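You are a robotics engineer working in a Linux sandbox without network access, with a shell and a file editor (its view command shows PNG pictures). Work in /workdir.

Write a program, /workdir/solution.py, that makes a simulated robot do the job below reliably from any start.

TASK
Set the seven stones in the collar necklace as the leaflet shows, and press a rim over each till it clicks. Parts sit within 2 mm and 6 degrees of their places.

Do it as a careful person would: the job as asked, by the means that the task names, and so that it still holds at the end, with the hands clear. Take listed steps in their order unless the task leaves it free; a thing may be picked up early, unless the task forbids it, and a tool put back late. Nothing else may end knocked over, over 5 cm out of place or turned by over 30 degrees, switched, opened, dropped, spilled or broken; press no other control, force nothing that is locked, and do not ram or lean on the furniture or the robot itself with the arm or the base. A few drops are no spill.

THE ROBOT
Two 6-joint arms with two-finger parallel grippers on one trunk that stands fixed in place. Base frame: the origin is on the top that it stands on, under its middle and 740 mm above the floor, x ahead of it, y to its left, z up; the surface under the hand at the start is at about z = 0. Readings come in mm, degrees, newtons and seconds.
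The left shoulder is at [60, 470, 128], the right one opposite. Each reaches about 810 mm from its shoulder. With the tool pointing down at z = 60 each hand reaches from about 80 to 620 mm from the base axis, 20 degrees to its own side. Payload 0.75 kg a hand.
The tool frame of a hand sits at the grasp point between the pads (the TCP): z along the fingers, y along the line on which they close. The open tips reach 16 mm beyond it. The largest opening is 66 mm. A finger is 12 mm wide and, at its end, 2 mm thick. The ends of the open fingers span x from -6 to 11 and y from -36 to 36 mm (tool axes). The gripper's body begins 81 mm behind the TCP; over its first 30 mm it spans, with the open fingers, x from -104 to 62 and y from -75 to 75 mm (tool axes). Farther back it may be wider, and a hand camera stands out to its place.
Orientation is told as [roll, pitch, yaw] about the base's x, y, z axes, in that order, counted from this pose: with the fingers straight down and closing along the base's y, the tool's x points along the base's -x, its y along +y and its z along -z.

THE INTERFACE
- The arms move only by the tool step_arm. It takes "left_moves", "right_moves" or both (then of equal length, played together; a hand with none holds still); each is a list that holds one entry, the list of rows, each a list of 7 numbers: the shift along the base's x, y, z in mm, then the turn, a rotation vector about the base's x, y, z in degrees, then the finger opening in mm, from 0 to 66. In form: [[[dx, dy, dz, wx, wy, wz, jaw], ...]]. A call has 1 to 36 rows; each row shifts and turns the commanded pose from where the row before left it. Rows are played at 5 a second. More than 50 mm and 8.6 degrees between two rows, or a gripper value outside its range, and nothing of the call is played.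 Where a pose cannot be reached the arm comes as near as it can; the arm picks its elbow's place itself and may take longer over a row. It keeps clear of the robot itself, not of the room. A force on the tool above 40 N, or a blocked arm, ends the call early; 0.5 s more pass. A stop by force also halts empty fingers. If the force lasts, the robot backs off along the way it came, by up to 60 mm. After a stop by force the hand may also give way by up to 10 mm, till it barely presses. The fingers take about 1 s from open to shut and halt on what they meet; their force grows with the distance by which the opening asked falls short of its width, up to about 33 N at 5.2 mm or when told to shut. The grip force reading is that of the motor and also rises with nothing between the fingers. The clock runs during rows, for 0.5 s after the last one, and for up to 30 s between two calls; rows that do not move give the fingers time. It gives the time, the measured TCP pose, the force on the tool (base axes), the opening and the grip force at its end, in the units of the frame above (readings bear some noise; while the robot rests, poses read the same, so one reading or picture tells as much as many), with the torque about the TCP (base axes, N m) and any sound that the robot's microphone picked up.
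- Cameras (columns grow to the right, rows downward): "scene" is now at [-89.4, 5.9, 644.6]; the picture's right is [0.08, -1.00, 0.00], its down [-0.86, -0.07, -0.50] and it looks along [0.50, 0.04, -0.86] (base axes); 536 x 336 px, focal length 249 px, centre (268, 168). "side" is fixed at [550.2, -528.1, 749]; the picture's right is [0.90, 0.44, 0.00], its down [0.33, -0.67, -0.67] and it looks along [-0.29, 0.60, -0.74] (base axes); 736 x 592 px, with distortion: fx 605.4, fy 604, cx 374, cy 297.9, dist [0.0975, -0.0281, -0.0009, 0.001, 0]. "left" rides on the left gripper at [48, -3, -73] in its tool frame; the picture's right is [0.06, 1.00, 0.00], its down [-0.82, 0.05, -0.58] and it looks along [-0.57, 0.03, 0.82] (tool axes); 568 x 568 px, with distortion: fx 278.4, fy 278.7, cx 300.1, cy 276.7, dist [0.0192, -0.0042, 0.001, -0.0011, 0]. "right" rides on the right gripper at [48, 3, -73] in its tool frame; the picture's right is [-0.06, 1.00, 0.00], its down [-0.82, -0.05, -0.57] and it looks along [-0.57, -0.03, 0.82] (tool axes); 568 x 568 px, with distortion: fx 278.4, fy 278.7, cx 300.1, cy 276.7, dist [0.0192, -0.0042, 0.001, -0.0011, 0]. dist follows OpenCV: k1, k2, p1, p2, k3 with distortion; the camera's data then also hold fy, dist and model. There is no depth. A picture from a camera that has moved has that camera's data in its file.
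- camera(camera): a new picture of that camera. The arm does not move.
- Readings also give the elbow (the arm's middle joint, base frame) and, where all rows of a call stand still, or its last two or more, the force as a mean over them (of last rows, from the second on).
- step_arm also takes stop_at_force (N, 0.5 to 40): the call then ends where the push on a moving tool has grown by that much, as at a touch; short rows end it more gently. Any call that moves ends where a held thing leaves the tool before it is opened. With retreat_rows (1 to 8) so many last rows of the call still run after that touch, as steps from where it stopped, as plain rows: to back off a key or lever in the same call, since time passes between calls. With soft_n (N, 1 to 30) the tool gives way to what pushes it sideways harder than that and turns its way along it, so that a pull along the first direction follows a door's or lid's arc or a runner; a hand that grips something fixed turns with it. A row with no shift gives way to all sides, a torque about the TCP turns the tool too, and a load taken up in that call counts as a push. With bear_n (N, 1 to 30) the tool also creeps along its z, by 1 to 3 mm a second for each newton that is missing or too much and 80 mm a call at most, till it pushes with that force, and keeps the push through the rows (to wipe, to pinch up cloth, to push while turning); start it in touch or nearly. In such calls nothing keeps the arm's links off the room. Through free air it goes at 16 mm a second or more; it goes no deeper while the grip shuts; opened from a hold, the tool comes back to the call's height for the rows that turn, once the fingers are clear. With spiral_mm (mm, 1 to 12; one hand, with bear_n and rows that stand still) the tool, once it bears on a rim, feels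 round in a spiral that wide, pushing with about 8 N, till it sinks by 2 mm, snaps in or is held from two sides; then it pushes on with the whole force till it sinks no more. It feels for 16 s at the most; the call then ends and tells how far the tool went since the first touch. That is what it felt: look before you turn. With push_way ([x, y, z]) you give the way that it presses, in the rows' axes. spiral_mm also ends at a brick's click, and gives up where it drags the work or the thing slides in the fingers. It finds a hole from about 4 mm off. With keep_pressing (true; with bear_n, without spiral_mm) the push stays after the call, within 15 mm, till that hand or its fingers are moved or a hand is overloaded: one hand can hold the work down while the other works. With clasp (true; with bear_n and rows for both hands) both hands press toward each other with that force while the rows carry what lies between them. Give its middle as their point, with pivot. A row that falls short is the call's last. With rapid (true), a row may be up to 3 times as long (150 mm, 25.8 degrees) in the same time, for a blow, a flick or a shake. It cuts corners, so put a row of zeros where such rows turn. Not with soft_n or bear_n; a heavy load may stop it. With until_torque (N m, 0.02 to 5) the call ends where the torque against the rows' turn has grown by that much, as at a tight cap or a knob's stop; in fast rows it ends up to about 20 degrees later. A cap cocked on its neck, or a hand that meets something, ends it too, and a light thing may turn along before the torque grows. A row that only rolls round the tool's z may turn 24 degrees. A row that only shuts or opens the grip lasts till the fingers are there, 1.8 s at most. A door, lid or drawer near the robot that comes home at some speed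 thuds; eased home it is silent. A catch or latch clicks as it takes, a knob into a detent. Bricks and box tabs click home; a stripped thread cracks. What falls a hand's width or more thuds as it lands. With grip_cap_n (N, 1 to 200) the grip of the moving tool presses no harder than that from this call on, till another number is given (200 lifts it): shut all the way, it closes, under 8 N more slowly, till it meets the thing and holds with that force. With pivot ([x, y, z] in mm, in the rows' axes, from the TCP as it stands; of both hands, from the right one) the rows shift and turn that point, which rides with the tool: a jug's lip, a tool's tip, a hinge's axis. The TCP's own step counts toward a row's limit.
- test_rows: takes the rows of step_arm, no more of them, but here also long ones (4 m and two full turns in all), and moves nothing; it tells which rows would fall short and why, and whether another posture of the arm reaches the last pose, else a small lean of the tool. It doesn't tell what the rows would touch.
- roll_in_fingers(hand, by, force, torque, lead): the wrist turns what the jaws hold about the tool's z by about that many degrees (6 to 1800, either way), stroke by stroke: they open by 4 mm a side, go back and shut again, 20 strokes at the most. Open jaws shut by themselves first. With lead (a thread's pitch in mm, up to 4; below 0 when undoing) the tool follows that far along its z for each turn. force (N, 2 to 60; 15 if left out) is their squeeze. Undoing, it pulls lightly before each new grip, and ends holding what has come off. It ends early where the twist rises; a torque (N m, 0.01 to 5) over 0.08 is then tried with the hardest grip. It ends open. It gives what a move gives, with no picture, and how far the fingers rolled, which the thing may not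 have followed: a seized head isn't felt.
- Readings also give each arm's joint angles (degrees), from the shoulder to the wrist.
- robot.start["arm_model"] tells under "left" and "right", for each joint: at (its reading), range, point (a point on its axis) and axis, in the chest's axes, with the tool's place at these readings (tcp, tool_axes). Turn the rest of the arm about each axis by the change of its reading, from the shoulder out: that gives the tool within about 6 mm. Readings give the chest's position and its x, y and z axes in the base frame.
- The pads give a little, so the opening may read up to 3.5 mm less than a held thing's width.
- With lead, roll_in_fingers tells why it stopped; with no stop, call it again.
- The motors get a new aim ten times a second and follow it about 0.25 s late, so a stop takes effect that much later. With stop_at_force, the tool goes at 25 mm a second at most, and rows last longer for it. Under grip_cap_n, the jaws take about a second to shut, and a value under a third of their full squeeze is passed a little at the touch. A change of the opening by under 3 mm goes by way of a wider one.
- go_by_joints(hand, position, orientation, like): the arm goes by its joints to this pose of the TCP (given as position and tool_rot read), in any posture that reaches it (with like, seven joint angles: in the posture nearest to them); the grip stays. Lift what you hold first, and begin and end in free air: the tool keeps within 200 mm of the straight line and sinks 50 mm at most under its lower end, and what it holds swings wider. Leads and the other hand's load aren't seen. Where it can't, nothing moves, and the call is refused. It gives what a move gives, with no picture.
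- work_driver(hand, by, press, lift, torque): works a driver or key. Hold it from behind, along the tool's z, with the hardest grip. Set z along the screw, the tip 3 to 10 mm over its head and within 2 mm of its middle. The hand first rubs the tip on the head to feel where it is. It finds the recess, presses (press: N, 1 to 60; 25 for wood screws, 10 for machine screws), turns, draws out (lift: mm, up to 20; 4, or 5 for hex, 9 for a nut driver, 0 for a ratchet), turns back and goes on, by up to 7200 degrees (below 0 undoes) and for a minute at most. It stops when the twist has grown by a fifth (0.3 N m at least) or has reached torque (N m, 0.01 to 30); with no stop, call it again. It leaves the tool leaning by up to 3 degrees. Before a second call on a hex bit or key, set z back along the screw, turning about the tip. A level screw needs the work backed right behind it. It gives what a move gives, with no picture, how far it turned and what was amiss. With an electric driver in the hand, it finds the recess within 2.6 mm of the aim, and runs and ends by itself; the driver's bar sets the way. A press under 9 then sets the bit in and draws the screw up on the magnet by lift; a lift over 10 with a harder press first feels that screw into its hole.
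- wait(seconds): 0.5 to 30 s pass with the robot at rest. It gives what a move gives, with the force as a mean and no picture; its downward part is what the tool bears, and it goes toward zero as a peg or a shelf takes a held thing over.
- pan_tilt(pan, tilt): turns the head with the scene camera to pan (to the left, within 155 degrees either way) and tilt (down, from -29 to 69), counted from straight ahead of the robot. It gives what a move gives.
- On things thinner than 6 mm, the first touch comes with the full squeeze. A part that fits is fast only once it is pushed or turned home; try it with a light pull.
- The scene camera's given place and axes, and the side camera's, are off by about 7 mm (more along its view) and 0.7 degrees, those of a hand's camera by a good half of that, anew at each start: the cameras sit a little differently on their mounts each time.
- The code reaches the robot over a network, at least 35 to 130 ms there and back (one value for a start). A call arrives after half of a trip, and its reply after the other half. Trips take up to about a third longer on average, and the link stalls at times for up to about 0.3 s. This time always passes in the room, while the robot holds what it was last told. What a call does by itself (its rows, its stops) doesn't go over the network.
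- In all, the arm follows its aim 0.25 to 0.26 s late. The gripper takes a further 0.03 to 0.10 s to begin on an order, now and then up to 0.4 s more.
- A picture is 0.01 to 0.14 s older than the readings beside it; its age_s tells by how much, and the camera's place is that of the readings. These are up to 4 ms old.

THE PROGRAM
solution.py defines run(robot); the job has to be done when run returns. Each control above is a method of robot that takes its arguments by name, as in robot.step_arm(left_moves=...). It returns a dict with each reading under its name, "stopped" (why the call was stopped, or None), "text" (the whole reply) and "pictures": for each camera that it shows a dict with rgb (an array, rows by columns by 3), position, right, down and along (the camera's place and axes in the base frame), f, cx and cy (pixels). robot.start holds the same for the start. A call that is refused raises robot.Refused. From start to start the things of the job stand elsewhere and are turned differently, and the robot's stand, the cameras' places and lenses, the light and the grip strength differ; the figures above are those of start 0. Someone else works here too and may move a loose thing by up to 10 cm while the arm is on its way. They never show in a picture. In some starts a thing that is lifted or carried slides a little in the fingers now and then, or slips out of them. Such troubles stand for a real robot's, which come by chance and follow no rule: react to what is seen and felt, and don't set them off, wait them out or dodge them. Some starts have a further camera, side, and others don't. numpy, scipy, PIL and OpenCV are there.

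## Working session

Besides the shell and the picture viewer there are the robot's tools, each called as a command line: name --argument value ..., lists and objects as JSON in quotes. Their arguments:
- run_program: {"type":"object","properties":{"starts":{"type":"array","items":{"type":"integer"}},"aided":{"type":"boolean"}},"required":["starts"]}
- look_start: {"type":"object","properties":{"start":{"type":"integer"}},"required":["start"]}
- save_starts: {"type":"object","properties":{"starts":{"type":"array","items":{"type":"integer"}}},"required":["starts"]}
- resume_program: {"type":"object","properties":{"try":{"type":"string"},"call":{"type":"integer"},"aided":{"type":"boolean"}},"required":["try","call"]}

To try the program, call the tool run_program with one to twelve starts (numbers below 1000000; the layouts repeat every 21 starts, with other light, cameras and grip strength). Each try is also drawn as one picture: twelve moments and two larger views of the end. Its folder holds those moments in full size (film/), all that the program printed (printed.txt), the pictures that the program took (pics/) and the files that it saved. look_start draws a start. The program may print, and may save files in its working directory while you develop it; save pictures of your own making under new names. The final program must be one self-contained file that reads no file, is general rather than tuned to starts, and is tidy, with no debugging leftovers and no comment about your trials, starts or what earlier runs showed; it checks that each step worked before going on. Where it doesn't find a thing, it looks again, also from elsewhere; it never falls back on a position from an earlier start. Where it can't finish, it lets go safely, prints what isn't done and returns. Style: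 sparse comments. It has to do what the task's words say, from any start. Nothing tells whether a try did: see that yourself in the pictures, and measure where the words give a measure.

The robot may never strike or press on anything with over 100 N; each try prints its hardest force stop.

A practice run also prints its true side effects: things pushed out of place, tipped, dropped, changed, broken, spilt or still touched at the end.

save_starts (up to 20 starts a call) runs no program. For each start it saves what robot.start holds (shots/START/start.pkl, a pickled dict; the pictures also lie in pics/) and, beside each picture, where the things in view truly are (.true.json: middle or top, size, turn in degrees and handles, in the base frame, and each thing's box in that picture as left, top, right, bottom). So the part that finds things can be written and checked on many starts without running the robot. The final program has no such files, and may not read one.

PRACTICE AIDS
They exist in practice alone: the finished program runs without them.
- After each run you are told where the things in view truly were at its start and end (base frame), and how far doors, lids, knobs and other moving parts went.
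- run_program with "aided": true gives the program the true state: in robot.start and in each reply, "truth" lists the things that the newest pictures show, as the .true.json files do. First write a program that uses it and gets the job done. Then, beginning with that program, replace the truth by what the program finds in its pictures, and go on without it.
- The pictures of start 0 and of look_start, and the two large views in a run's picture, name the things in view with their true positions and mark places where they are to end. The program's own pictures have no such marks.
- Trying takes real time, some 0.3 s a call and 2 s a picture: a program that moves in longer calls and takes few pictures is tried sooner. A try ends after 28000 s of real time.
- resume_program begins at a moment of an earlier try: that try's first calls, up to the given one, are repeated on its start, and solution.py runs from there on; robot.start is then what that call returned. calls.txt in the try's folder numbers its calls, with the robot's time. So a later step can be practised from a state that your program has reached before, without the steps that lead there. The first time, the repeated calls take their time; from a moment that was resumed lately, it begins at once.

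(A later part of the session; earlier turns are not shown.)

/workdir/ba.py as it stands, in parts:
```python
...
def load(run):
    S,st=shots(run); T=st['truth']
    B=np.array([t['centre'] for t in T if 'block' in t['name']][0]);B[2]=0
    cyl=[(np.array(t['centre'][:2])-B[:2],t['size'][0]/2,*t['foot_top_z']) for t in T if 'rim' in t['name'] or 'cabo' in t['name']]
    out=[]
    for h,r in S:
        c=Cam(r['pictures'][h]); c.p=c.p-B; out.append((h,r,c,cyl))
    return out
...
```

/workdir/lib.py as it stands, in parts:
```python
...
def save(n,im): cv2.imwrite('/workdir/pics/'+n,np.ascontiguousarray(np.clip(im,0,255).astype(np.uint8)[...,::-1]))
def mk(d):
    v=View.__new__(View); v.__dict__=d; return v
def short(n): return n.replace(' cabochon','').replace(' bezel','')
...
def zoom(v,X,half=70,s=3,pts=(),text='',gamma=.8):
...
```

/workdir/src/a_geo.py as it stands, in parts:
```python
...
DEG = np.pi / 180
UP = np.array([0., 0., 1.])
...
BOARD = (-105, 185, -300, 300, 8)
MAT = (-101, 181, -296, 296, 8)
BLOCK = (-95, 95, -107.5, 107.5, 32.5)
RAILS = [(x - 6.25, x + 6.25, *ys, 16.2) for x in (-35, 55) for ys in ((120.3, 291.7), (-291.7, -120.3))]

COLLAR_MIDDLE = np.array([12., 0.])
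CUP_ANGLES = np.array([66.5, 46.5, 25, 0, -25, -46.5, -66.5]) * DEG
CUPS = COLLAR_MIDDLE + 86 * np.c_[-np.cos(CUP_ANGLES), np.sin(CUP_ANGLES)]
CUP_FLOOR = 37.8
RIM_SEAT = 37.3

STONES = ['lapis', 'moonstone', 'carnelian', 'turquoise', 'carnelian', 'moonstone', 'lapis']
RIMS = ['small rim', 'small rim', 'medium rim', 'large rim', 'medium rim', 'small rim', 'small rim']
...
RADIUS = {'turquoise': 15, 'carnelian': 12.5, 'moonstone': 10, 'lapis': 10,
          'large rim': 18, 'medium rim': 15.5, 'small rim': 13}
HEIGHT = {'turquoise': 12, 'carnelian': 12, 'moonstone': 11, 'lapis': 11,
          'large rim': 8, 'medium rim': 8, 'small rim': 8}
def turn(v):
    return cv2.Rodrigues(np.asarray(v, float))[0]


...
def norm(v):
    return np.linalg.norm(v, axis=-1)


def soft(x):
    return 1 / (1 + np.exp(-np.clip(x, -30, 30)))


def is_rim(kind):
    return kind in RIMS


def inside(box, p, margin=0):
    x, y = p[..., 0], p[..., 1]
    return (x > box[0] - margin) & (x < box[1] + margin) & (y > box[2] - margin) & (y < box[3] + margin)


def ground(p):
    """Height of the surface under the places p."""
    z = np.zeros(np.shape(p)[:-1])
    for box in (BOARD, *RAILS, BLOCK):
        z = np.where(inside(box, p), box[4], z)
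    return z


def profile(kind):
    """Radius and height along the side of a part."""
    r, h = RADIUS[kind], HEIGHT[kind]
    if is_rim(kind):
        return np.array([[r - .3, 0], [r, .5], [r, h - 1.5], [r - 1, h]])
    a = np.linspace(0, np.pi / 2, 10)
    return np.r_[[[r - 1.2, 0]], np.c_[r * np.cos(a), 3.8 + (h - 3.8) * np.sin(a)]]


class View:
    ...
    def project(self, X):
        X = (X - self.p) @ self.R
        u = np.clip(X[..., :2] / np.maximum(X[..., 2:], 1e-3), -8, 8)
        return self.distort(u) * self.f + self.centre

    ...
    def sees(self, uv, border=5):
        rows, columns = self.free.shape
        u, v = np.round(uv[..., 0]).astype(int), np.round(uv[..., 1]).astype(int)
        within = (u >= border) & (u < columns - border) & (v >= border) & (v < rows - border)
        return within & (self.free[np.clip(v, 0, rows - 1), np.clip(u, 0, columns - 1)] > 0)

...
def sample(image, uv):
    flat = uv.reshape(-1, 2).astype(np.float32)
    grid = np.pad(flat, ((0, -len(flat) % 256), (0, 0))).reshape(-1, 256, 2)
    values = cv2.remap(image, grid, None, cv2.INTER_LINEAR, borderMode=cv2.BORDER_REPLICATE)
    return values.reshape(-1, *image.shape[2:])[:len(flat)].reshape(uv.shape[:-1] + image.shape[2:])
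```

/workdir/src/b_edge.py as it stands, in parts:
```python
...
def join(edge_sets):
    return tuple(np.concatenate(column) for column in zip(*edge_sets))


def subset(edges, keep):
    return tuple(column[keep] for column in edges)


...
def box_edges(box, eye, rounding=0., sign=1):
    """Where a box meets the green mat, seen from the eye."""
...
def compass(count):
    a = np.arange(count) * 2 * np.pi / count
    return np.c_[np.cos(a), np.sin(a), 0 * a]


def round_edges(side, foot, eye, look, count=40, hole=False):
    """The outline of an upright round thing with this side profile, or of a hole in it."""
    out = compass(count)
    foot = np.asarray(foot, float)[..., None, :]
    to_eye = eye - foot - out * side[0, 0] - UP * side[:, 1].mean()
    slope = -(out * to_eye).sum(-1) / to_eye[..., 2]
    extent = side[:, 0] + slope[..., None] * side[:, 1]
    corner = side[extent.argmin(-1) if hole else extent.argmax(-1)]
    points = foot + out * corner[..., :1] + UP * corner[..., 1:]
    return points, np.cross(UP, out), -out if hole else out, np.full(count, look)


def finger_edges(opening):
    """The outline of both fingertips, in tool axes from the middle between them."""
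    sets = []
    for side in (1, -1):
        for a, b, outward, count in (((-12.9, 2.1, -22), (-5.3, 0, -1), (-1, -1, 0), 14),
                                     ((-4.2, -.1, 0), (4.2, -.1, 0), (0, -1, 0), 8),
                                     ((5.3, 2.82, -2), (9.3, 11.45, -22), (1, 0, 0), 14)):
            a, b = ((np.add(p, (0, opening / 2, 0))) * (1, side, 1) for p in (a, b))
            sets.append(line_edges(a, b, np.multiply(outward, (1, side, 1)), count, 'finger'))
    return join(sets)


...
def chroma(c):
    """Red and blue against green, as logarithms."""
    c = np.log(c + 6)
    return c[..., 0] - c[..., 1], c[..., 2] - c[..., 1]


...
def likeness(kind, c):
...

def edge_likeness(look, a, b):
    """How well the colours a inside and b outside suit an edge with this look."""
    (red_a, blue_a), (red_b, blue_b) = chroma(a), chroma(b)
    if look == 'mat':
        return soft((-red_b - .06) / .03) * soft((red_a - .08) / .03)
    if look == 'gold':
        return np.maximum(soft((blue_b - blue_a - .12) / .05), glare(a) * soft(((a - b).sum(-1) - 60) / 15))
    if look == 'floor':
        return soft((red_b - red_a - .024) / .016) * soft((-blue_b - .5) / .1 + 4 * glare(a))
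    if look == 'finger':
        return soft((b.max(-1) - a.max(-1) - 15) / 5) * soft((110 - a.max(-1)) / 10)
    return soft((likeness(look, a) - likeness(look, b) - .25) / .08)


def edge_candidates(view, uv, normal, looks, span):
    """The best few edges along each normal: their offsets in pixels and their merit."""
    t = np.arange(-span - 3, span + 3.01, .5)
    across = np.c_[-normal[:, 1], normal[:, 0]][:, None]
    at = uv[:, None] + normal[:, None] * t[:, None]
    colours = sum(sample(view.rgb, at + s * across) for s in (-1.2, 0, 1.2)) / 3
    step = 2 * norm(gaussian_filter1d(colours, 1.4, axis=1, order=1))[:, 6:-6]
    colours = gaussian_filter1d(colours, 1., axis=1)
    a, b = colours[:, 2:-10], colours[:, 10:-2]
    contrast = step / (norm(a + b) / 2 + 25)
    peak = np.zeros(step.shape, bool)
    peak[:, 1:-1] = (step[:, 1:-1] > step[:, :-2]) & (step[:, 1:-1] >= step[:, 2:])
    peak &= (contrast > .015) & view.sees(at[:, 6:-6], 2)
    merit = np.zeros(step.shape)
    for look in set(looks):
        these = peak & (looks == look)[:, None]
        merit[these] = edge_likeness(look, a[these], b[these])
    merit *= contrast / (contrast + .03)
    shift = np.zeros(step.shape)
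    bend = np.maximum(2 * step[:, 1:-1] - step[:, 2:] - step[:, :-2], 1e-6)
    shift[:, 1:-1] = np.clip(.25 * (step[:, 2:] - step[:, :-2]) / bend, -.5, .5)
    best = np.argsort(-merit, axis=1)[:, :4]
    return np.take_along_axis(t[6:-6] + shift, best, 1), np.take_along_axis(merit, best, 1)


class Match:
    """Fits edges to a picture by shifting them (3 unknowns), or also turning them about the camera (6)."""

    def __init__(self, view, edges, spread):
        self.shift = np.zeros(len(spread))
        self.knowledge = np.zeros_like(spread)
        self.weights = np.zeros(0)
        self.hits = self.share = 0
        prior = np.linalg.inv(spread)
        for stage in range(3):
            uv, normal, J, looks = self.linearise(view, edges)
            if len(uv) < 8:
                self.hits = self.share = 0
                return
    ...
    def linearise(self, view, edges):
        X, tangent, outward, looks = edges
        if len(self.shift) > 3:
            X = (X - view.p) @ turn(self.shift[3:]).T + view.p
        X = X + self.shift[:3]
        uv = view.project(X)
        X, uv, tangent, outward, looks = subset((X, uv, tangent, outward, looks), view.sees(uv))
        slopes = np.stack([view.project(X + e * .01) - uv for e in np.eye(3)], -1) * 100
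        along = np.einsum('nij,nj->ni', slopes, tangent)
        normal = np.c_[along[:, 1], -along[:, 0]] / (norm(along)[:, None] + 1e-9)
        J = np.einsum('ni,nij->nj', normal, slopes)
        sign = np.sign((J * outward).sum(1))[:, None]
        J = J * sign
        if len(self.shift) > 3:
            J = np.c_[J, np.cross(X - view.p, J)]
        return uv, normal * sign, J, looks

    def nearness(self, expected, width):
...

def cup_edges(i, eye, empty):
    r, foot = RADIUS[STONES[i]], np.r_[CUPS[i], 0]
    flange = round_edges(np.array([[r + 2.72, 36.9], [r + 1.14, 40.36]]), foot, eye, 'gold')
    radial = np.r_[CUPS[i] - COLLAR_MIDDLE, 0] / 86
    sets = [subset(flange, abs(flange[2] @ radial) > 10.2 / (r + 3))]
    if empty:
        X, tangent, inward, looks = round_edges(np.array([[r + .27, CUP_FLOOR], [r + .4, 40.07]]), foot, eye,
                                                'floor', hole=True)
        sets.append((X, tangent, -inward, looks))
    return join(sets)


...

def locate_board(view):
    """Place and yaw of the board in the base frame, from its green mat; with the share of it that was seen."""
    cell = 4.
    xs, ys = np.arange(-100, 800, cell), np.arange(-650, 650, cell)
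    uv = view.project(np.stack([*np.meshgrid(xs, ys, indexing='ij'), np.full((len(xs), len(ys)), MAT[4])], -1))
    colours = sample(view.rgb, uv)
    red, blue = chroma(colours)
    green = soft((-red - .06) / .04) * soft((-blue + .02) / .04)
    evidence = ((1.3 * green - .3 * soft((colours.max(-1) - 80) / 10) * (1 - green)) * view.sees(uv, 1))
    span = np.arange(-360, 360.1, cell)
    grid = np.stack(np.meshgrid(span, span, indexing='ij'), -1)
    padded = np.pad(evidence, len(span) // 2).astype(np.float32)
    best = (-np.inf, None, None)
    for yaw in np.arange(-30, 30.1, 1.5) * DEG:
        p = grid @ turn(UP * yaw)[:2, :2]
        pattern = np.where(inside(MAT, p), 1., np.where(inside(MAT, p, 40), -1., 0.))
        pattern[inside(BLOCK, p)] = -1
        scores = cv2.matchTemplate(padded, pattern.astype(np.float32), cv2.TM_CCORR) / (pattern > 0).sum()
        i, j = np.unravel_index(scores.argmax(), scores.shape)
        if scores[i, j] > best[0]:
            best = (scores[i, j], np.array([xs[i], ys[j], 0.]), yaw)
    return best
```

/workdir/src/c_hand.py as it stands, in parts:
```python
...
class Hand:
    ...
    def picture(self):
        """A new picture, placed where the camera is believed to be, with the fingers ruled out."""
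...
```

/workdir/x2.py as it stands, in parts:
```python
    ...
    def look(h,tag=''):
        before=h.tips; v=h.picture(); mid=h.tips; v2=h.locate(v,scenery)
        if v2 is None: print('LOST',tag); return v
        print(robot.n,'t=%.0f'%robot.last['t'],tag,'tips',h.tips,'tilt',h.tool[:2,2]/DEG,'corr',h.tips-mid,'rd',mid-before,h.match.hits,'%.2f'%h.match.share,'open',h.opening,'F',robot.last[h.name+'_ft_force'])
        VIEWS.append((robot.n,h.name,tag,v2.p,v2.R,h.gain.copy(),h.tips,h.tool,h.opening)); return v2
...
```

View /workdir/pics/a.png

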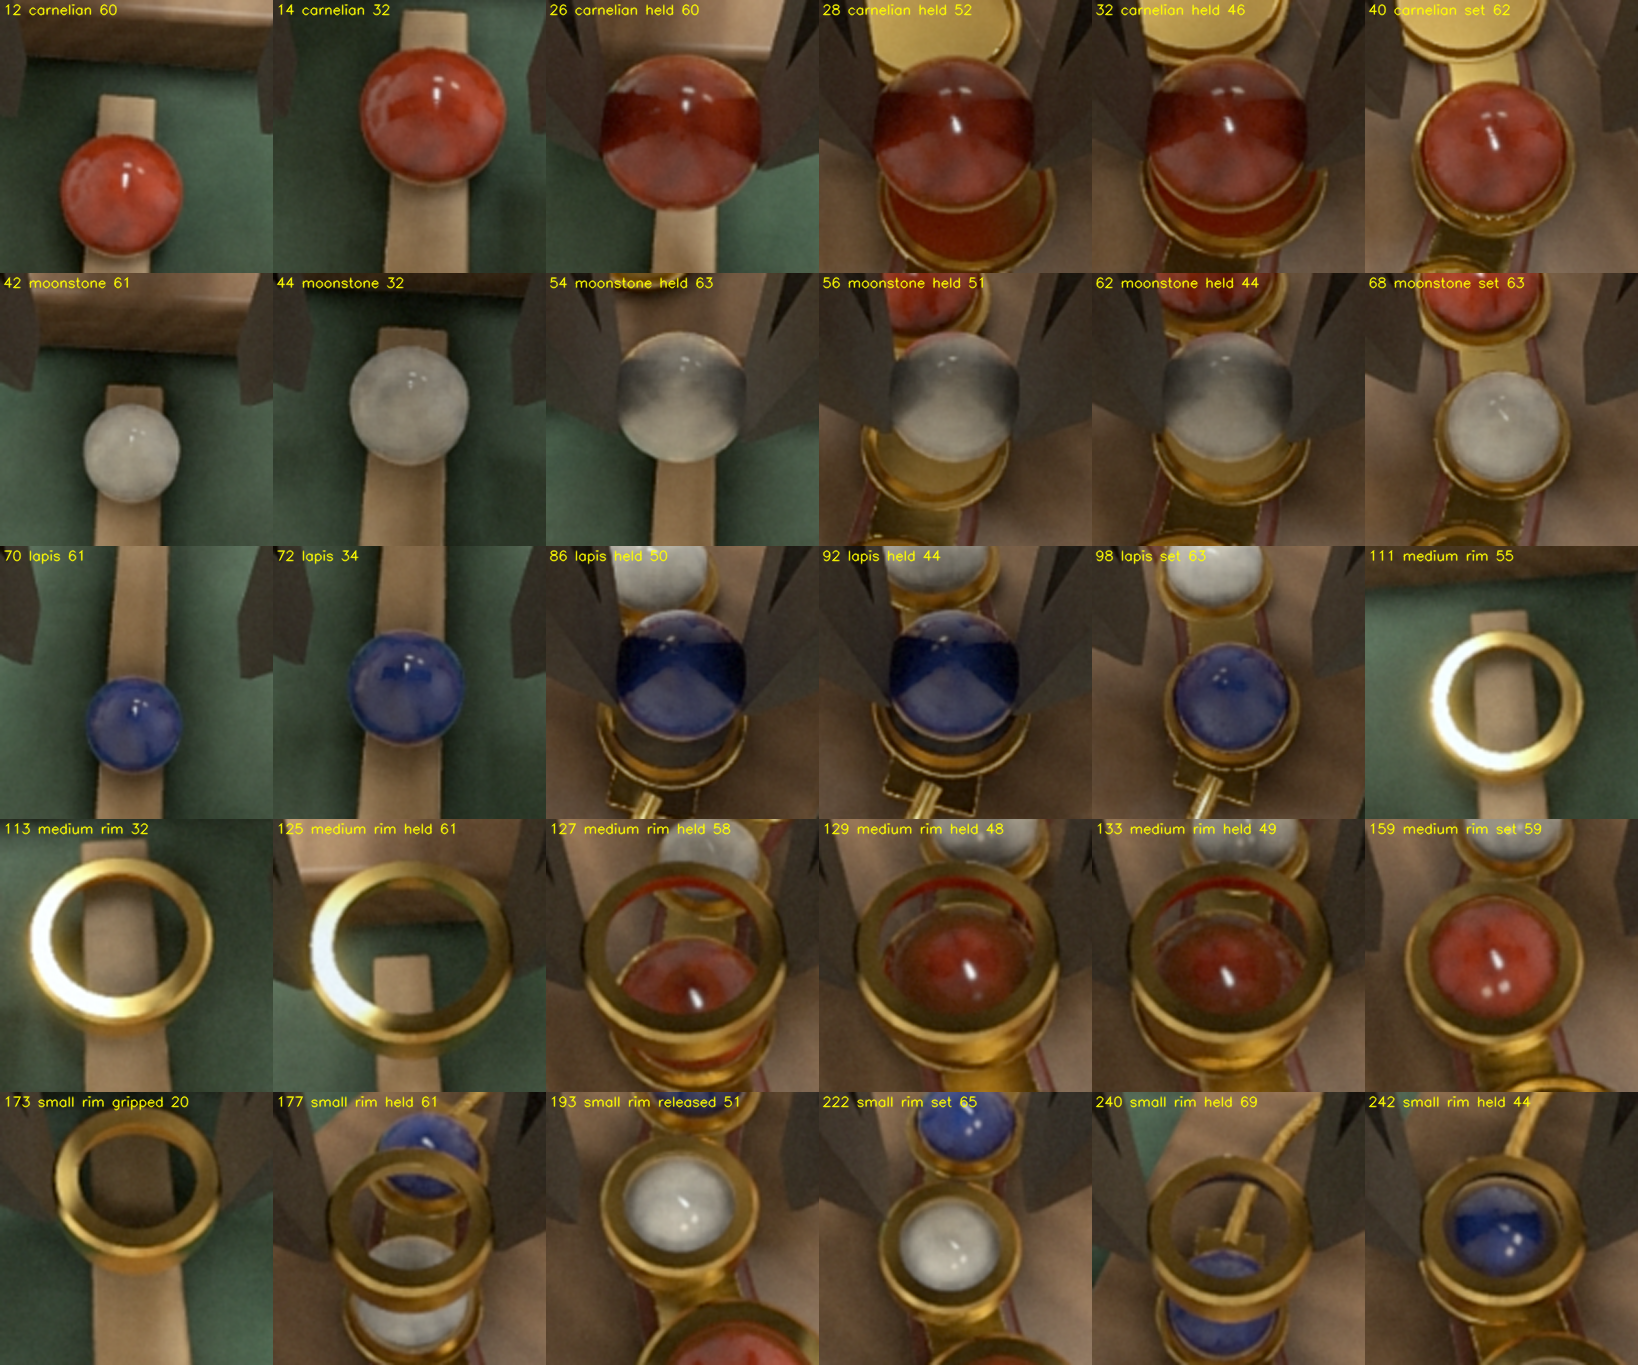

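```bash
cd /workdir && rm -f D.pkl cams13.pkl && grep -h -o "[^\"]*commanded pose[^\"]*" runs/*/printed.txt | sed 's/[0-9]\+/N/g' | sort | uniq -c | sort -rn | head; python - <<'EOF'
import re
p='/workdir/src/a_geo.py'; s=open(p).read()
s=s.replace('''        return np.array([[r - .3, 0], [r, .5], [r, h - 1.5], [r - 1, h]])
    a = np.linspace(0, np.pi / 2, 10)
    return np.r_[[[r - 1.2, 0]], np.c_[r * np.cos(a), 3.8 + (h - 3.8) * np.sin(a)]]
''','''        return np.array([[r - .4, 0], [r - .8, h - 1.5], [r - .9, h]])
    a = np.linspace(0, np.pi / 2, 10)
    return np.r_[[[r - .5, 0]], np.c_[(r + .1) * np.cos(a) ** 2, 4 + (h - 5) * np.sin(a)]]
''')
open(p,'w').write(s)

p='/workdir/src/b_edge.py'; s=open(p).read()
s=s.replace('''def edge_likeness(look, a, b):
    """How well the colours a inside and b outside suit an edge with this look."""
''','''def tint(kind, c):
    """A measure of colour that is higher on this kind of stone than on what lies round it."""
    red, blue = chroma(c)
    return {'carnelian': red, 'lapis': blue, 'turquoise': blue / 2 - red,
            'moonstone': blue / 2 + np.log(c[..., 2] + 6) / 2}[kind]


def edge_likeness(look, deep, a, b):
    """How well the colours deep inside, just inside (a) and outside (b) suit an edge with this look."""
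''')
s=s.replace('''    return soft((likeness(look, a) - likeness(look, b) - .25) / .08)
''','''    inner = np.maximum(tint(look, deep), tint(look, a))
    return soft((inner - tint(look, b) - .15) / .05) * soft((.75 - likeness(look, b)) / .1)
''')
s=s.replace('''    t = np.arange(-span - 3, span + 3.01, .5)
''','''    t = np.arange(-span - 4, span + 4.01, .5)
''')
s=s.replace('''[:, 6:-6]
    colours = gaussian_filter1d(colours, 1., axis=1)
    a, b = colours[:, 2:-10], colours[:, 10:-2]
''','''[:, 8:-8]
    colours = gaussian_filter1d(colours, 1., axis=1)
    deep, a, b = colours[:, :-16], colours[:, 4:-12], colours[:, 12:-4]
''')
s=s.replace("view.sees(at[:, 6:-6], 2)","view.sees(at[:, 8:-8], 2)").replace("edge_likeness(look, a[these], b[these])","edge_likeness(look, deep[these], a[these], b[these])").replace("t[6:-6] + shift","t[8:-8] + shift")
s=s.replace('''    """Fits edges to a picture by shifting them (3 unknowns), or also turning them about the camera (6)."""

    def __init__(self, view, edges, spread):
        self.shift = np.zeros(len(spread))
''','''    """Fits edges to a picture. Each unknown moves the points along one of the modes (points, 3, unknowns)."""

    def __init__(self, view, edges, spread, modes=np.eye(3)):
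        self.modes = np.broadcast_to(modes, (len(edges[0]), 3, len(spread)))
        self.shift = np.zeros(len(spread))
''')
s=s.replace('''        X, tangent, outward, looks = edges
        if len(self.shift) > 3:
            X = (X - view.p) @ turn(self.shift[3:]).T + view.p
        X = X + self.shift[:3]
        uv = view.project(X)
        X, uv, tangent, outward, looks = subset((X, uv, tangent, outward, looks), view.sees(uv))
''','''        X = edges[0] + self.modes @ self.shift
        uv = view.project(X)
        X, uv, modes, tangent, outward, looks = subset((X, uv, self.modes, *edges[1:]), view.sees(uv))
''')
s=s.replace('''        J = J * sign
        if len(self.shift) > 3:
            J = np.c_[J, np.cross(X - view.p, J)]
        return uv, normal * sign, J, looks
''','''        return uv, normal * sign, np.einsum('ni,nik->nk', J * sign, modes), looks
''')
i=s.index('def cup_edges'); j=s.index('def locate_board')
s=s[:i]+'''def turning_modes(X, centre, axes):
    return np.stack([np.cross(axis, X - centre) for axis in axes], -1)


'''+s[j:]
open(p,'w').write(s)
EOF
cat > src/c_bench.py <<'EOF'


class Part:
    """A stone or a rim, given by the middle of its foot and its axes."""

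    def __init__(self, kind, foot, axes=np.eye(3)):
        self.kind, self.foot, self.axes = kind, np.array(foot, float), axes
        self.radius = RADIUS[kind]
        self.tilt = np.arccos(min(1, axes[2, 2]))

    def placed(self, X):
        return X @ self.axes.T + self.foot

    def solid(self):
        side = profile(self.kind)
        return self.placed((compass(16)[:, None] * side[:, :1] + UP * side[:, 1:]).reshape(-1, 3))

    def edges(self, eye):
        eye, h = (eye - self.foot) @ self.axes, HEIGHT[self.kind]
        if is_rim(self.kind):
            hole = np.array([[self.radius - RIM_LIP, h]])
            edges = join([round_edges(profile(self.kind), eye, 'gold', 48), round_edges(hole, eye, 'gold', 48, True)])
        else:
            edges = round_edges(profile(self.kind), eye, self.kind, 64)
        return self.placed(edges[0]), edges[1] @ self.axes.T, edges[2] @ self.axes.T, edges[3]

    def colour_fit(self, view):
        """How well the picture's colours on its top suit its kind."""
        r, h = self.radius, HEIGHT[self.kind]
        rings = [(r - 2.5, h)] if is_rim(self.kind) else [(r * .25, h - 1.5), (r * .55, h - 3)]
        uv = view.project(self.placed(np.concatenate([compass(24) * radius + UP * z for radius, z in rings])))
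        uv = uv[view.sees(uv)]
        return likeness(self.kind, sample(view.rgb, uv)).mean() if len(uv) > 10 else 0

    def fitted(self, view, spread, modes=np.eye(3)):
        """The part moved to where the picture shows it, and how well it fits there (0 to 1)."""
        match = Match(view, self.edges(view.p), np.diag(spread) ** 2, modes)
        part = Part(self.kind, self.foot + modes @ match.shift, self.axes)
        return part, match.share * min(1, 2 * part.colour_fit(view)) * (match.hits >= 14)


class Bench:
    """What is known of the board: where the block has slid to, what the cups hold, and the loose parts."""

    def __init__(self):
        self.block = np.zeros(3)
        self.block_spread = np.zeros((3, 3))
        self.filled = [0] * len(CUPS)
        self.loose = []
        self.touch_block()

    def touch_block(self):
        self.block_spread = self.block_spread + np.diag([1, 1, .5 * DEG]) ** 2

    def block_pose(self):
        return np.r_[self.block[:2], 0], turn(UP * self.block[2])

    def seat(self, i, kind):
        p, R = self.block_pose()
        return R @ np.r_[CUPS[i], RIM_SEAT if is_rim(kind) else CUP_FLOOR] + p

    def height(self, places, ignored=None):
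        """Height of what lies under these places."""
        p, R = self.block_pose()
        xy = places[..., :2]
        on_block = (xy - p[:2]) @ R[:2, :2]
        z = np.clip(4 * (xy[..., 0] - LEAFLET_FOOT), 0, 250)
        for box in (BOARD, *RAILS):
            z = np.where(inside(box, xy), box[4], z)
        z = np.where(inside(BLOCK, on_block), BLOCK[4], z)
        z = np.where((abs(norm(on_block - COLLAR_MIDDLE) - 86) < 7) & (on_block[..., 0] < 0), PLATE, z)
        for cup, stone, filled in zip(CUPS, STONES, self.filled):
            z = np.where(norm(on_block - cup) < RADIUS[stone] + 2, (CUP_WALL, 46, 47)[filled], z)
        for part in self.loose:
            if part is not ignored:
                z = np.where(norm(xy - part.foot[:2]) < part.radius, part.foot[2] + HEIGHT[part.kind], z)
        return z

    def resting(self, kind, place, ignored=None):
        """The part as it would lie at this place: flat, or leaning on an edge."""
        under = (compass(32)[:, None] * np.linspace(.05, .95, 10)[:, None] * RADIUS[kind]).reshape(-1, 3)
        slopes = (np.linspace(0, .7, 29)[:, None, None] * compass(16)).reshape(-1, 3)
        lifts = (self.height(under + place, ignored) - slopes @ under.T).max(1)
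        best = np.argmin(lifts + .5 * norm(slopes))
        slope = norm(slopes[best])
        lean = np.cross(slopes[best], UP) * np.arctan(slope) / (slope + 1e-9)
        return Part(kind, [*place[:2], lifts[best]], turn(lean))

    def collar_edges(self, eye):
        sets = [box_edges(BLOCK, eye, 3.5)]
        for cup, stone, rim, filled in zip(CUPS, STONES, RIMS, self.filled):
            r, foot = RADIUS[stone], np.r_[cup, 0]
            side = [[r + 2.72, PLATE], [r + 1.14, CUP_WALL]]
            if filled == 2:
                side = np.r_[side, profile(rim) + (0, RIM_SEAT)]
            flange = round_edges(np.array(side), eye - foot, 'gold', 40)
            radial = np.r_[cup - COLLAR_MIDDLE, 0] / 86
            rounds = [subset(flange, abs(flange[2] @ radial) > 10.2 / (r + 3))]
            if filled == 0:
                wall = np.array([[r + .27, CUP_FLOOR], [r + .4, CUP_WALL - .3]])
                X, tangent, inward, looks = round_edges(wall, eye - foot, 'floor', 40, True)
                rounds.append((X, tangent, -inward, looks))
            sets += [(X + foot, *rest) for X, *rest in rounds]
        return join(sets)

    def landmarks(self, eye):
        """The edges of board and block, and how they move with the camera (6 modes) and the block (3)."""
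        on_mat = join([box_edges(MAT, eye, sign=-1)] + [box_edges(rail, eye) for rail in RAILS])
        X = on_mat[0]
        hidden = np.zeros(len(X), bool)
        for z in (19, 25, BLOCK[4]):
            hidden |= inside(BLOCK, X + (eye - X) * ((z - X[:, 2]) / (eye[2] - X[:, 2]))[:, None], 1)
        p, R = self.block_pose()
        X, tangent, outward, looks = self.collar_edges((eye - p) @ R)
        edges = join([(X @ R.T + p, tangent @ R.T, outward @ R.T, looks), subset(on_mat, ~hidden)])
        modes = np.zeros((len(edges[0]), 3, 9))
        modes[:, :, :3] = np.eye(3)
        modes[:, :, 3:6] = turning_modes(edges[0], eye, np.eye(3))
        modes[:len(X), :2, 6:8] = np.eye(2)
        modes[:len(X), :, 8:] = turning_modes(edges[0][:len(X)], p, [UP])
        return edges, modes

    def measure(self, view, kind, place, spread, ignored=None):
        """Fits a part of this kind that lies near the place. Gives it with the quality of the fit."""
        for doubt in (spread, 1.):
            part, quality = self.resting(kind, place, ignored).fitted(view, [doubt, doubt], np.eye(3)[:, :2])
            place = part.foot
        return part, quality

    def spots_like(self, view, kinds):
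        """Places whose colours look like one of these kinds of part."""
        cell = 2.
        xs, ys = np.arange(-300, LEAFLET_FOOT - 5, cell), view.p[1] + np.arange(-360, 360, cell)
        grid = np.stack([*np.meshgrid(xs, ys, indexing='ij'), np.zeros((len(xs), len(ys)))], -1)
        radii = norm(np.stack(np.mgrid[-15:16, -15:16], -1)) * cell
        likes = {kind: (likeness(kind, view.rgb) * view.free).astype(np.float32) for kind in kinds}
        for level in (0, MAT[4], RAILS[0][4], BLOCK[4]):
            points = grid + UP * (level + 6)
            uv = view.project(points)
            usable = view.sees(uv) & (norm(points - view.p) < 1.9 * (view.p[2] - level))
            near_level = cv2.dilate(np.uint8(ground(grid) == level), np.ones((5, 5))) > 0
            for kind in kinds:
                r = RADIUS[kind]
                body = (radii < r - .5) & (radii > (r - 4.5 if is_rim(kind) else -1))
                around = (abs(radii - r - 6) < 2.5) | (radii < (r - 7 if is_rim(kind) else 0))
                kernel = np.float32(body / body.sum() - around / around.sum())
                score = cv2.filter2D(sample(likes[kind], uv) * usable, -1, kernel)
                peaks = (score > .25) & (score == cv2.dilate(score, np.ones((9, 9)))) & near_level
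                for i, j in np.argwhere(peaks):
                    yield kind, grid[i, j]

    def survey(self, view, kinds):
        """Notes the loose parts of these kinds that the picture shows."""
        known, self.loose, fits = self.loose, [], []
        for kind, place in self.spots_like(view, set(kinds) | set(RIMS if any(map(is_rim, kinds)) else ())):
            if not any(norm(self.seat(i, kind)[:2] - place[:2]) < 10 and (filled or is_rim(kind))
                       for i, filled in enumerate(self.filled)):
                fits.append(self.measure(view, kind, place, 3.))
        found = [part for part, quality in sorted(fits, key=lambda fit: -fit[1]) if quality > .45]
        for part in found + known:
            if all(norm(part.foot[:2] - other.foot[:2]) > 14 for other in self.loose):
                self.loose.append(part)
EOF
git mv 2>/dev/null; mv src/c_hand.py src/d_hand.py
python - <<'EOF'
p='/workdir/src/a_geo.py'; s=open(p).read()
s=s.replace('''CUP_FLOOR = 37.8
RIM_SEAT = 37.3
''','''PLATE, RIM_SEAT, CUP_FLOOR, CUP_WALL = 36.9, 37.3, 37.8, 40.36
RIM_LIP = 4.1
''').replace('''
COLLAR_MIDDLE =''','''LEAFLET_FOOT = 205

COLLAR_MIDDLE =''',1)
open(p,'w').write(s)
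p='/workdir/src/b_edge.py'; s=open(p).read()
i=s.index('def round_edges'); j=s.index('def finger_edges')
s=s[:i]+'''def round_edges(side, eye, look, count, hole=False):
    """The outline of a round thing with this side profile about the z axis, or of a hole in it."""
    out = compass(count)
    to_eye = eye - out * side[0, 0] - UP * side[:, 1].mean()
    extent = side[:, 0] - ((out * to_eye).sum(1) / to_eye[:, 2])[:, None] * side[:, 1]
    corner = side[extent.argmin(1) if hole else extent.argmax(1)]
    return out * corner[:, :1] + UP * corner[:, 1:], np.cross(UP, out), -out if hole else out, np.full(count, look)


'''+s[j:]
open(p,'w').write(s)
EOF
cat > t11.py <<'EOF'
from lib import *
import sys
D=pickle.load(open('starts.pkl','rb'))
tot=miss=fp=0; E=[]
for i,h,v,share,hits,T in D:
    if h=='scene' or share<.3: continue
    v=mk(v); b=Bench(); t=time.time(); Q={}
    om=b.measure
    def m(*a,**k):
        r=om(*a,**k); Q[id(r[0])]=r; return r
    b.measure=m
    b.survey(v,list(RADIUS)); dt=time.time()-t
    T=[(short(n),np.array(f)) for n,f in T if short(n) in RADIUS]
    out=[]
    for n,f in T:
        uv=v.project(f+UP*5+compass(8)*RADIUS[n])
        vis=v.sees(uv).all() and norm(f-v.p)<1.8*(v.p[2]-f[2])
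        c=[p for p in b.loose if norm(p.foot[:2]-f[:2])<6]
        if c and c[0].kind==n: E.append((n,c[0].foot-f,Q[id(c[0])][1],norm(f-v.p))); tot+=1
        elif c: out.append(f'WRONG {n} as {c[0].kind} {f}'); miss+=1
        elif vis: out.append(f'miss {n} {f} d={norm(f-v.p):.0f} q={[round(q,2) for p,q in Q.values() if norm(p.foot[:2]-f[:2])<8]}'); miss+=1
    for p in b.loose:
        if not any(norm(p.foot[:2]-f[:2])<6 for n,f in T): out.append(f'FP {p.kind} {p.foot} {Q[id(p)][1]:.2f}'); fp+=1
    print(i,h,'%.1fs'%dt,len(Q),len(b.loose),out)
print(tot,miss,fp)
for k in RADIUS:
    e=np.array([x[1] for x in E if x[0]==k]); q=np.array([x[2] for x in E if x[0]==k])
    if len(e): print(k,len(e),e.mean(0),e.std(0),abs(e).max(0),'q',np.percentile(q,[0,10,50]))
EOF
python t11.py
```

```text
     12    STOP N stopped in row N (right hand): the force on the tool passed its limit at N N (the readings are from after the stop); the commanded pose is now the measured one
0 left 0.9s 13 6 []
0 right 1.7s 41 15 ['FP moonstone [-23.12 -78.32  40.36] 1.00', 'FP moonstone [-47.34  60.04  40.36] 0.83', 'FP moonstone [-70.62  36.37  40.36] 0.48', 'FP moonstone [-70.73 -37.41  40.36] 0.48', 'FP moonstone [-55.63 -51.01  40.36] 0.47']
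1 left 0.8s 12 8 ['FP moonstone [-46.97  65.41  40.36] 0.59']
1 right 1.6s 38 11 ['FP moonstone [-49.61 -65.4   40.36] 0.45']
2 left 0.8s 12 7 []
2 right 1.5s 34 11 ['FP moonstone [-23.27 -79.01  40.36] 0.83', 'FP moonstone [-47.57 -63.69  40.36] 0.75', 'FP moonstone [-69.46 -40.62  40.36] 0.50']
3 left 0.9s 27 10 ['WRONG medium rim as small rim [  55. -144.   16.]', 'FP moonstone [-46.48  65.07  40.36] 0.81', 'FP moonstone [-24.9   82.38  40.36] 0.45']
3 right 1.0s 32 12 ['FP moonstone [-46.98 -63.16  40.36] 0.94', 'FP moonstone [-22.83 -79.35  40.36] 0.88', 'FP moonstone [-66.42   1.25  40.36] 0.48', 'FP moonstone [-68.74 -39.2   40.36] 0.45']
4 left 0.6s 14 9 ['FP moonstone [-23.03  81.19  40.36] 1.00', 'FP moonstone [-47.33  64.91  40.36] 0.94']
4 right 1.1s 40 9 ['FP moonstone [-23.36 -79.2   40.36] 0.75']
5 left 0.3s 2 2 []
5 right 0.9s 29 11 ['FP moonstone [-23.07 -78.74  40.36] 0.74', 'FP moonstone [-68.86  35.95  40.36] 0.47']
6 left 0.8s 25 10 ['WRONG medium rim as small rim [  55. -144.   16.]', 'FP moonstone [-49.26  66.    40.36] 0.97', 'FP moonstone [-71.36  40.79  40.36] 0.77']
6 right 1.0s 32 11 ['FP moonstone [-47.21 -64.01  40.36] 0.81', 'FP moonstone [-22.96 -80.29  40.36] 0.56', 'FP moonstone [-68.81 -38.9   40.36] 0.45']
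7 left 0.6s 15 10 ['FP moonstone [-47.54  64.86  40.36] 0.59', 'FP moonstone [-69.29  38.15  40.36] 0.52', 'FP moonstone [-22.12  83.13  40.36] 0.50']
7 right 1.0s 31 11 ['FP moonstone [-23.14 -79.15  40.36] 0.86', 'FP moonstone [-47.26 -63.56  40.36] 0.75', 'FP moonstone [-70.35 -37.91  40.36] 0.48']
8 left 0.5s 10 7 ['FP moonstone [-22.54  82.65  40.36] 0.64']
8 right 0.8s 20 5 ['FP moonstone [-14.05 -79.56  40.36] 0.62']
9 left 0.7s 14 7 ['FP moonstone [-47.82  65.29  40.36] 0.97']
9 right 1.2s 36 11 ['WRONG large rim as small rim [  55. -206.   16.]', 'FP moonstone [-47.66 -63.29  40.36] 0.91', 'FP moonstone [-23.29 -79.3   40.36] 0.88', 'FP moonstone [-70.54 -38.15  40.36] 0.48']
10 left 0.6s 12 10 ['FP moonstone [-47.9   65.99  40.36] 0.92', 'FP moonstone [-23.51  82.26  40.36] 0.81', 'FP moonstone [-63.34  38.8   40.36] 0.61']
11 left 0.5s 11 7 []
11 right 1.0s 33 9 ['miss small rim [ -35. -183.   16.] d=298 q=[np.float32(0.14), 0.39, 0.41]', 'miss small rim [ -35. -137.   16.] d=289 q=[]', 'FP moonstone [-22.86 -79.64  40.36] 1.00', 'FP moonstone [-47.35 -63.66  40.36] 0.92', 'FP moonstone [-70.35 -38.91  40.36] 0.50']
12 left 0.7s 21 9 ['FP moonstone [-47.11  65.87  40.36] 0.91', 'FP moonstone [-22.6   82.16  40.36] 0.89']
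12 right 0.9s 29 7 ['FP moonstone [-20.14 -76.56  40.36] 0.51']
13 left 0.6s 14 10 ['FP moonstone [-23.1   83.05  40.36] 0.94', 'FP moonstone [-47.63  66.17  40.36] 0.92', 'FP moonstone [-64.11 -32.55  40.36] 0.77']
13 right 1.2s 36 9 ['miss small rim [ -35. -137.   16.] d=289 q=[np.float32(0.0), 0.41, 0.39]', 'FP moonstone [-46.77 -62.07  40.36] 0.94', 'FP moonstone [-60.39 -35.28  40.36] 0.69']
14 left 0.4s 5 3 []
14 right 1.0s 37 9 ['FP moonstone [-21.92 -78.74  40.36] 0.93']
15 left 0.5s 9 9 ['FP moonstone [-46.73  65.43  40.36] 0.78', 'FP moonstone [-22.22  81.79  40.36] 0.55']
15 right 1.2s 31 10 ['FP moonstone [-23.02 -79.62  40.36] 0.94', 'FP moonstone [-47.29 -63.63  40.36] 0.88']
16 left 0.5s 12 8 ['FP moonstone [-22.04  81.41  40.36] 0.94', 'FP small rim [-44.84  66.69  40.36] 0.71']
16 right 0.5s 11 4 []
17 left 0.7s 21 10 ['FP moonstone [-63.21  38.37  40.36] 0.94', 'FP moonstone [-48.94  66.57  40.36] 0.55']
17 right 1.0s 31 11 ['FP moonstone [-46.96 -62.44  40.36] 0.95', 'FP moonstone [-69.98 -37.23  40.36] 0.47']
18 left 0.4s 4 2 []
18 right 0.9s 27 9 ['FP moonstone [-21.16 -79.68  40.36] 0.58']
19 left 0.7s 19 10 ['WRONG medium rim as small rim [  55. -144.   16.]', 'FP moonstone [-47.67  64.17  40.36] 0.98', 'FP moonstone [-23.61  80.27  40.36] 0.89', 'FP moonstone [-69.6   38.37  40.36] 0.53']
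19 right 1.0s 37 10 ['FP moonstone [-23.78 -79.5   40.36] 0.73']
267 7 68
turquoise 11 [ 0.72 -0.06  0.56] [0.8  0.65 1.77] [2.01 1.73 6.16] q [0.89 0.92 1.  ]
carnelian 58 [0.22 0.28 0.2 ] [0.2  0.26 0.  ] [0.59 0.97 0.2 ] q [0.88 0.94 1.  ]
moonstone 39 [-0.06  0.07  0.2 ] [0.08 0.24 0.  ] [0.27 0.62 0.2 ] q [0.84 0.92 1.  ]
lapis 36 [-0.03  0.23  0.2 ] [0.1  0.11 0.  ] [0.24 0.46 0.2 ] q [0.77 0.87 0.95]
large rim 18 [-0.02 -0.21  0.2 ] [0.13 0.12 0.  ] [0.33 0.48 0.2 ] q [0.69 0.76 0.84]
medium rim 40 [-0.08 -0.1   0.2 ] [0.15 0.72 0.  ] [0.61 4.26 0.2 ] q [0.64 0.72 0.84]
small rim 65 [-0.39  0.51  0.2 ] [1.21 1.21 0.  ] [3.78 3.7  0.2 ] q [0.52 0.58 0.81]
```

```bash
cd /workdir && cat > t12.py <<'EOF'
from lib import *
D={(i,h):mk(v) for i,h,v,share,hits,T in pickle.load(open('starts.pkl','rb'))}
ims=[]
for i,h,p in [(0,'right',(-23,-78,40)),(4,'left',(-23,81,40)),(16,'left',(-45,66,40)),(17,'left',(-63,38,40)),(3,'left',(55,-144,20)),(9,'right',(55,-206,20)),(11,'right',(-35,-160,20)),(13,'right',(-35,-160,20)),(0,'right',(-35,-160,20)),(2,'right',(-35,-160,20)),(4,'left',(-35,160,20)),(15,'left',(-35,160,20))]:
    v=D[i,h]; ims.append(zoom(v,p,45,4,text=f'{i} {h}',gamma=1)); print(i,h,sample(v.rgb,v.project(np.array([p],float))))
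save('a.png',grid(ims,4))
for (i,h),v in D.items():
    if h=='left':
        uv=v.project(np.array([[-35,137,24.],[-35,229,24.]])[:,None]+compass(8)*5); ok=v.sees(uv); c=sample(v.rgb,uv)[ok]
        if len(c): print(i,np.median(c,0),c.max(0))
EOF
python t12.py
```

```text
0 right [[252.97 255.   255.  ]]
4 left [[246.41 243.28 237.69]]
16 left [[255.   254.88 246.1 ]]
17 left [[230.91 232.91 221.  ]]
3 left [[138.16 109.47  71.88]]
9 right [[163.7  122.98  81.08]]
11 right [[180.78 127.88  81.53]]
13 right [[149.71 121.15  82.87]]
0 right [[182.43 146.53  96.53]]
2 right [[179.94 143.81  98.44]]
4 left [[202.18 165.26 121.26]]
15 left [[255.   235.51 185.95]]
0 [239.52 228.41 211.32] [244.1  233.93 220.87]
1 [226.26 219.26 209.2 ] [237.19 230.38 220.92]
2 [250.04 253.87 251.97] [255. 255. 255.]
3 [254.9  254.88 253.18] [255. 255. 255.]
4 [213.69 205.69 187.17] [227.51 217.75 199.96]
6 [254.79 253.98 248.42] [255.   255.   253.19]
7 [195.14 196.32 191.44] [203.18 208.9  201.19]
8 [249.37 238.99 227.  ] [250.24 241.51 232.52]
9 [212.65 207.45 195.39] [240.63 237.16 224.51]
10 [232.9  228.19 215.95] [239.94 236.   227.31]
11 [233.7  225.66 214.86] [242.29 235.78 228.39]
12 [254.89 254.89 254.63] [255. 255. 255.]
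13 [212.17 211.83 207.64] [217.11 218.24 216.13]
15 [253.85 253.59 252.73] [255. 255. 255.]
16 [253.88 247.81 240.48] [255.   254.91 248.96]
17 [201.44 201.01 199.92] [218.02 217.88 210.98]
19 [216.93 208.07 191.41] [228.22 220.04 205.13]
```

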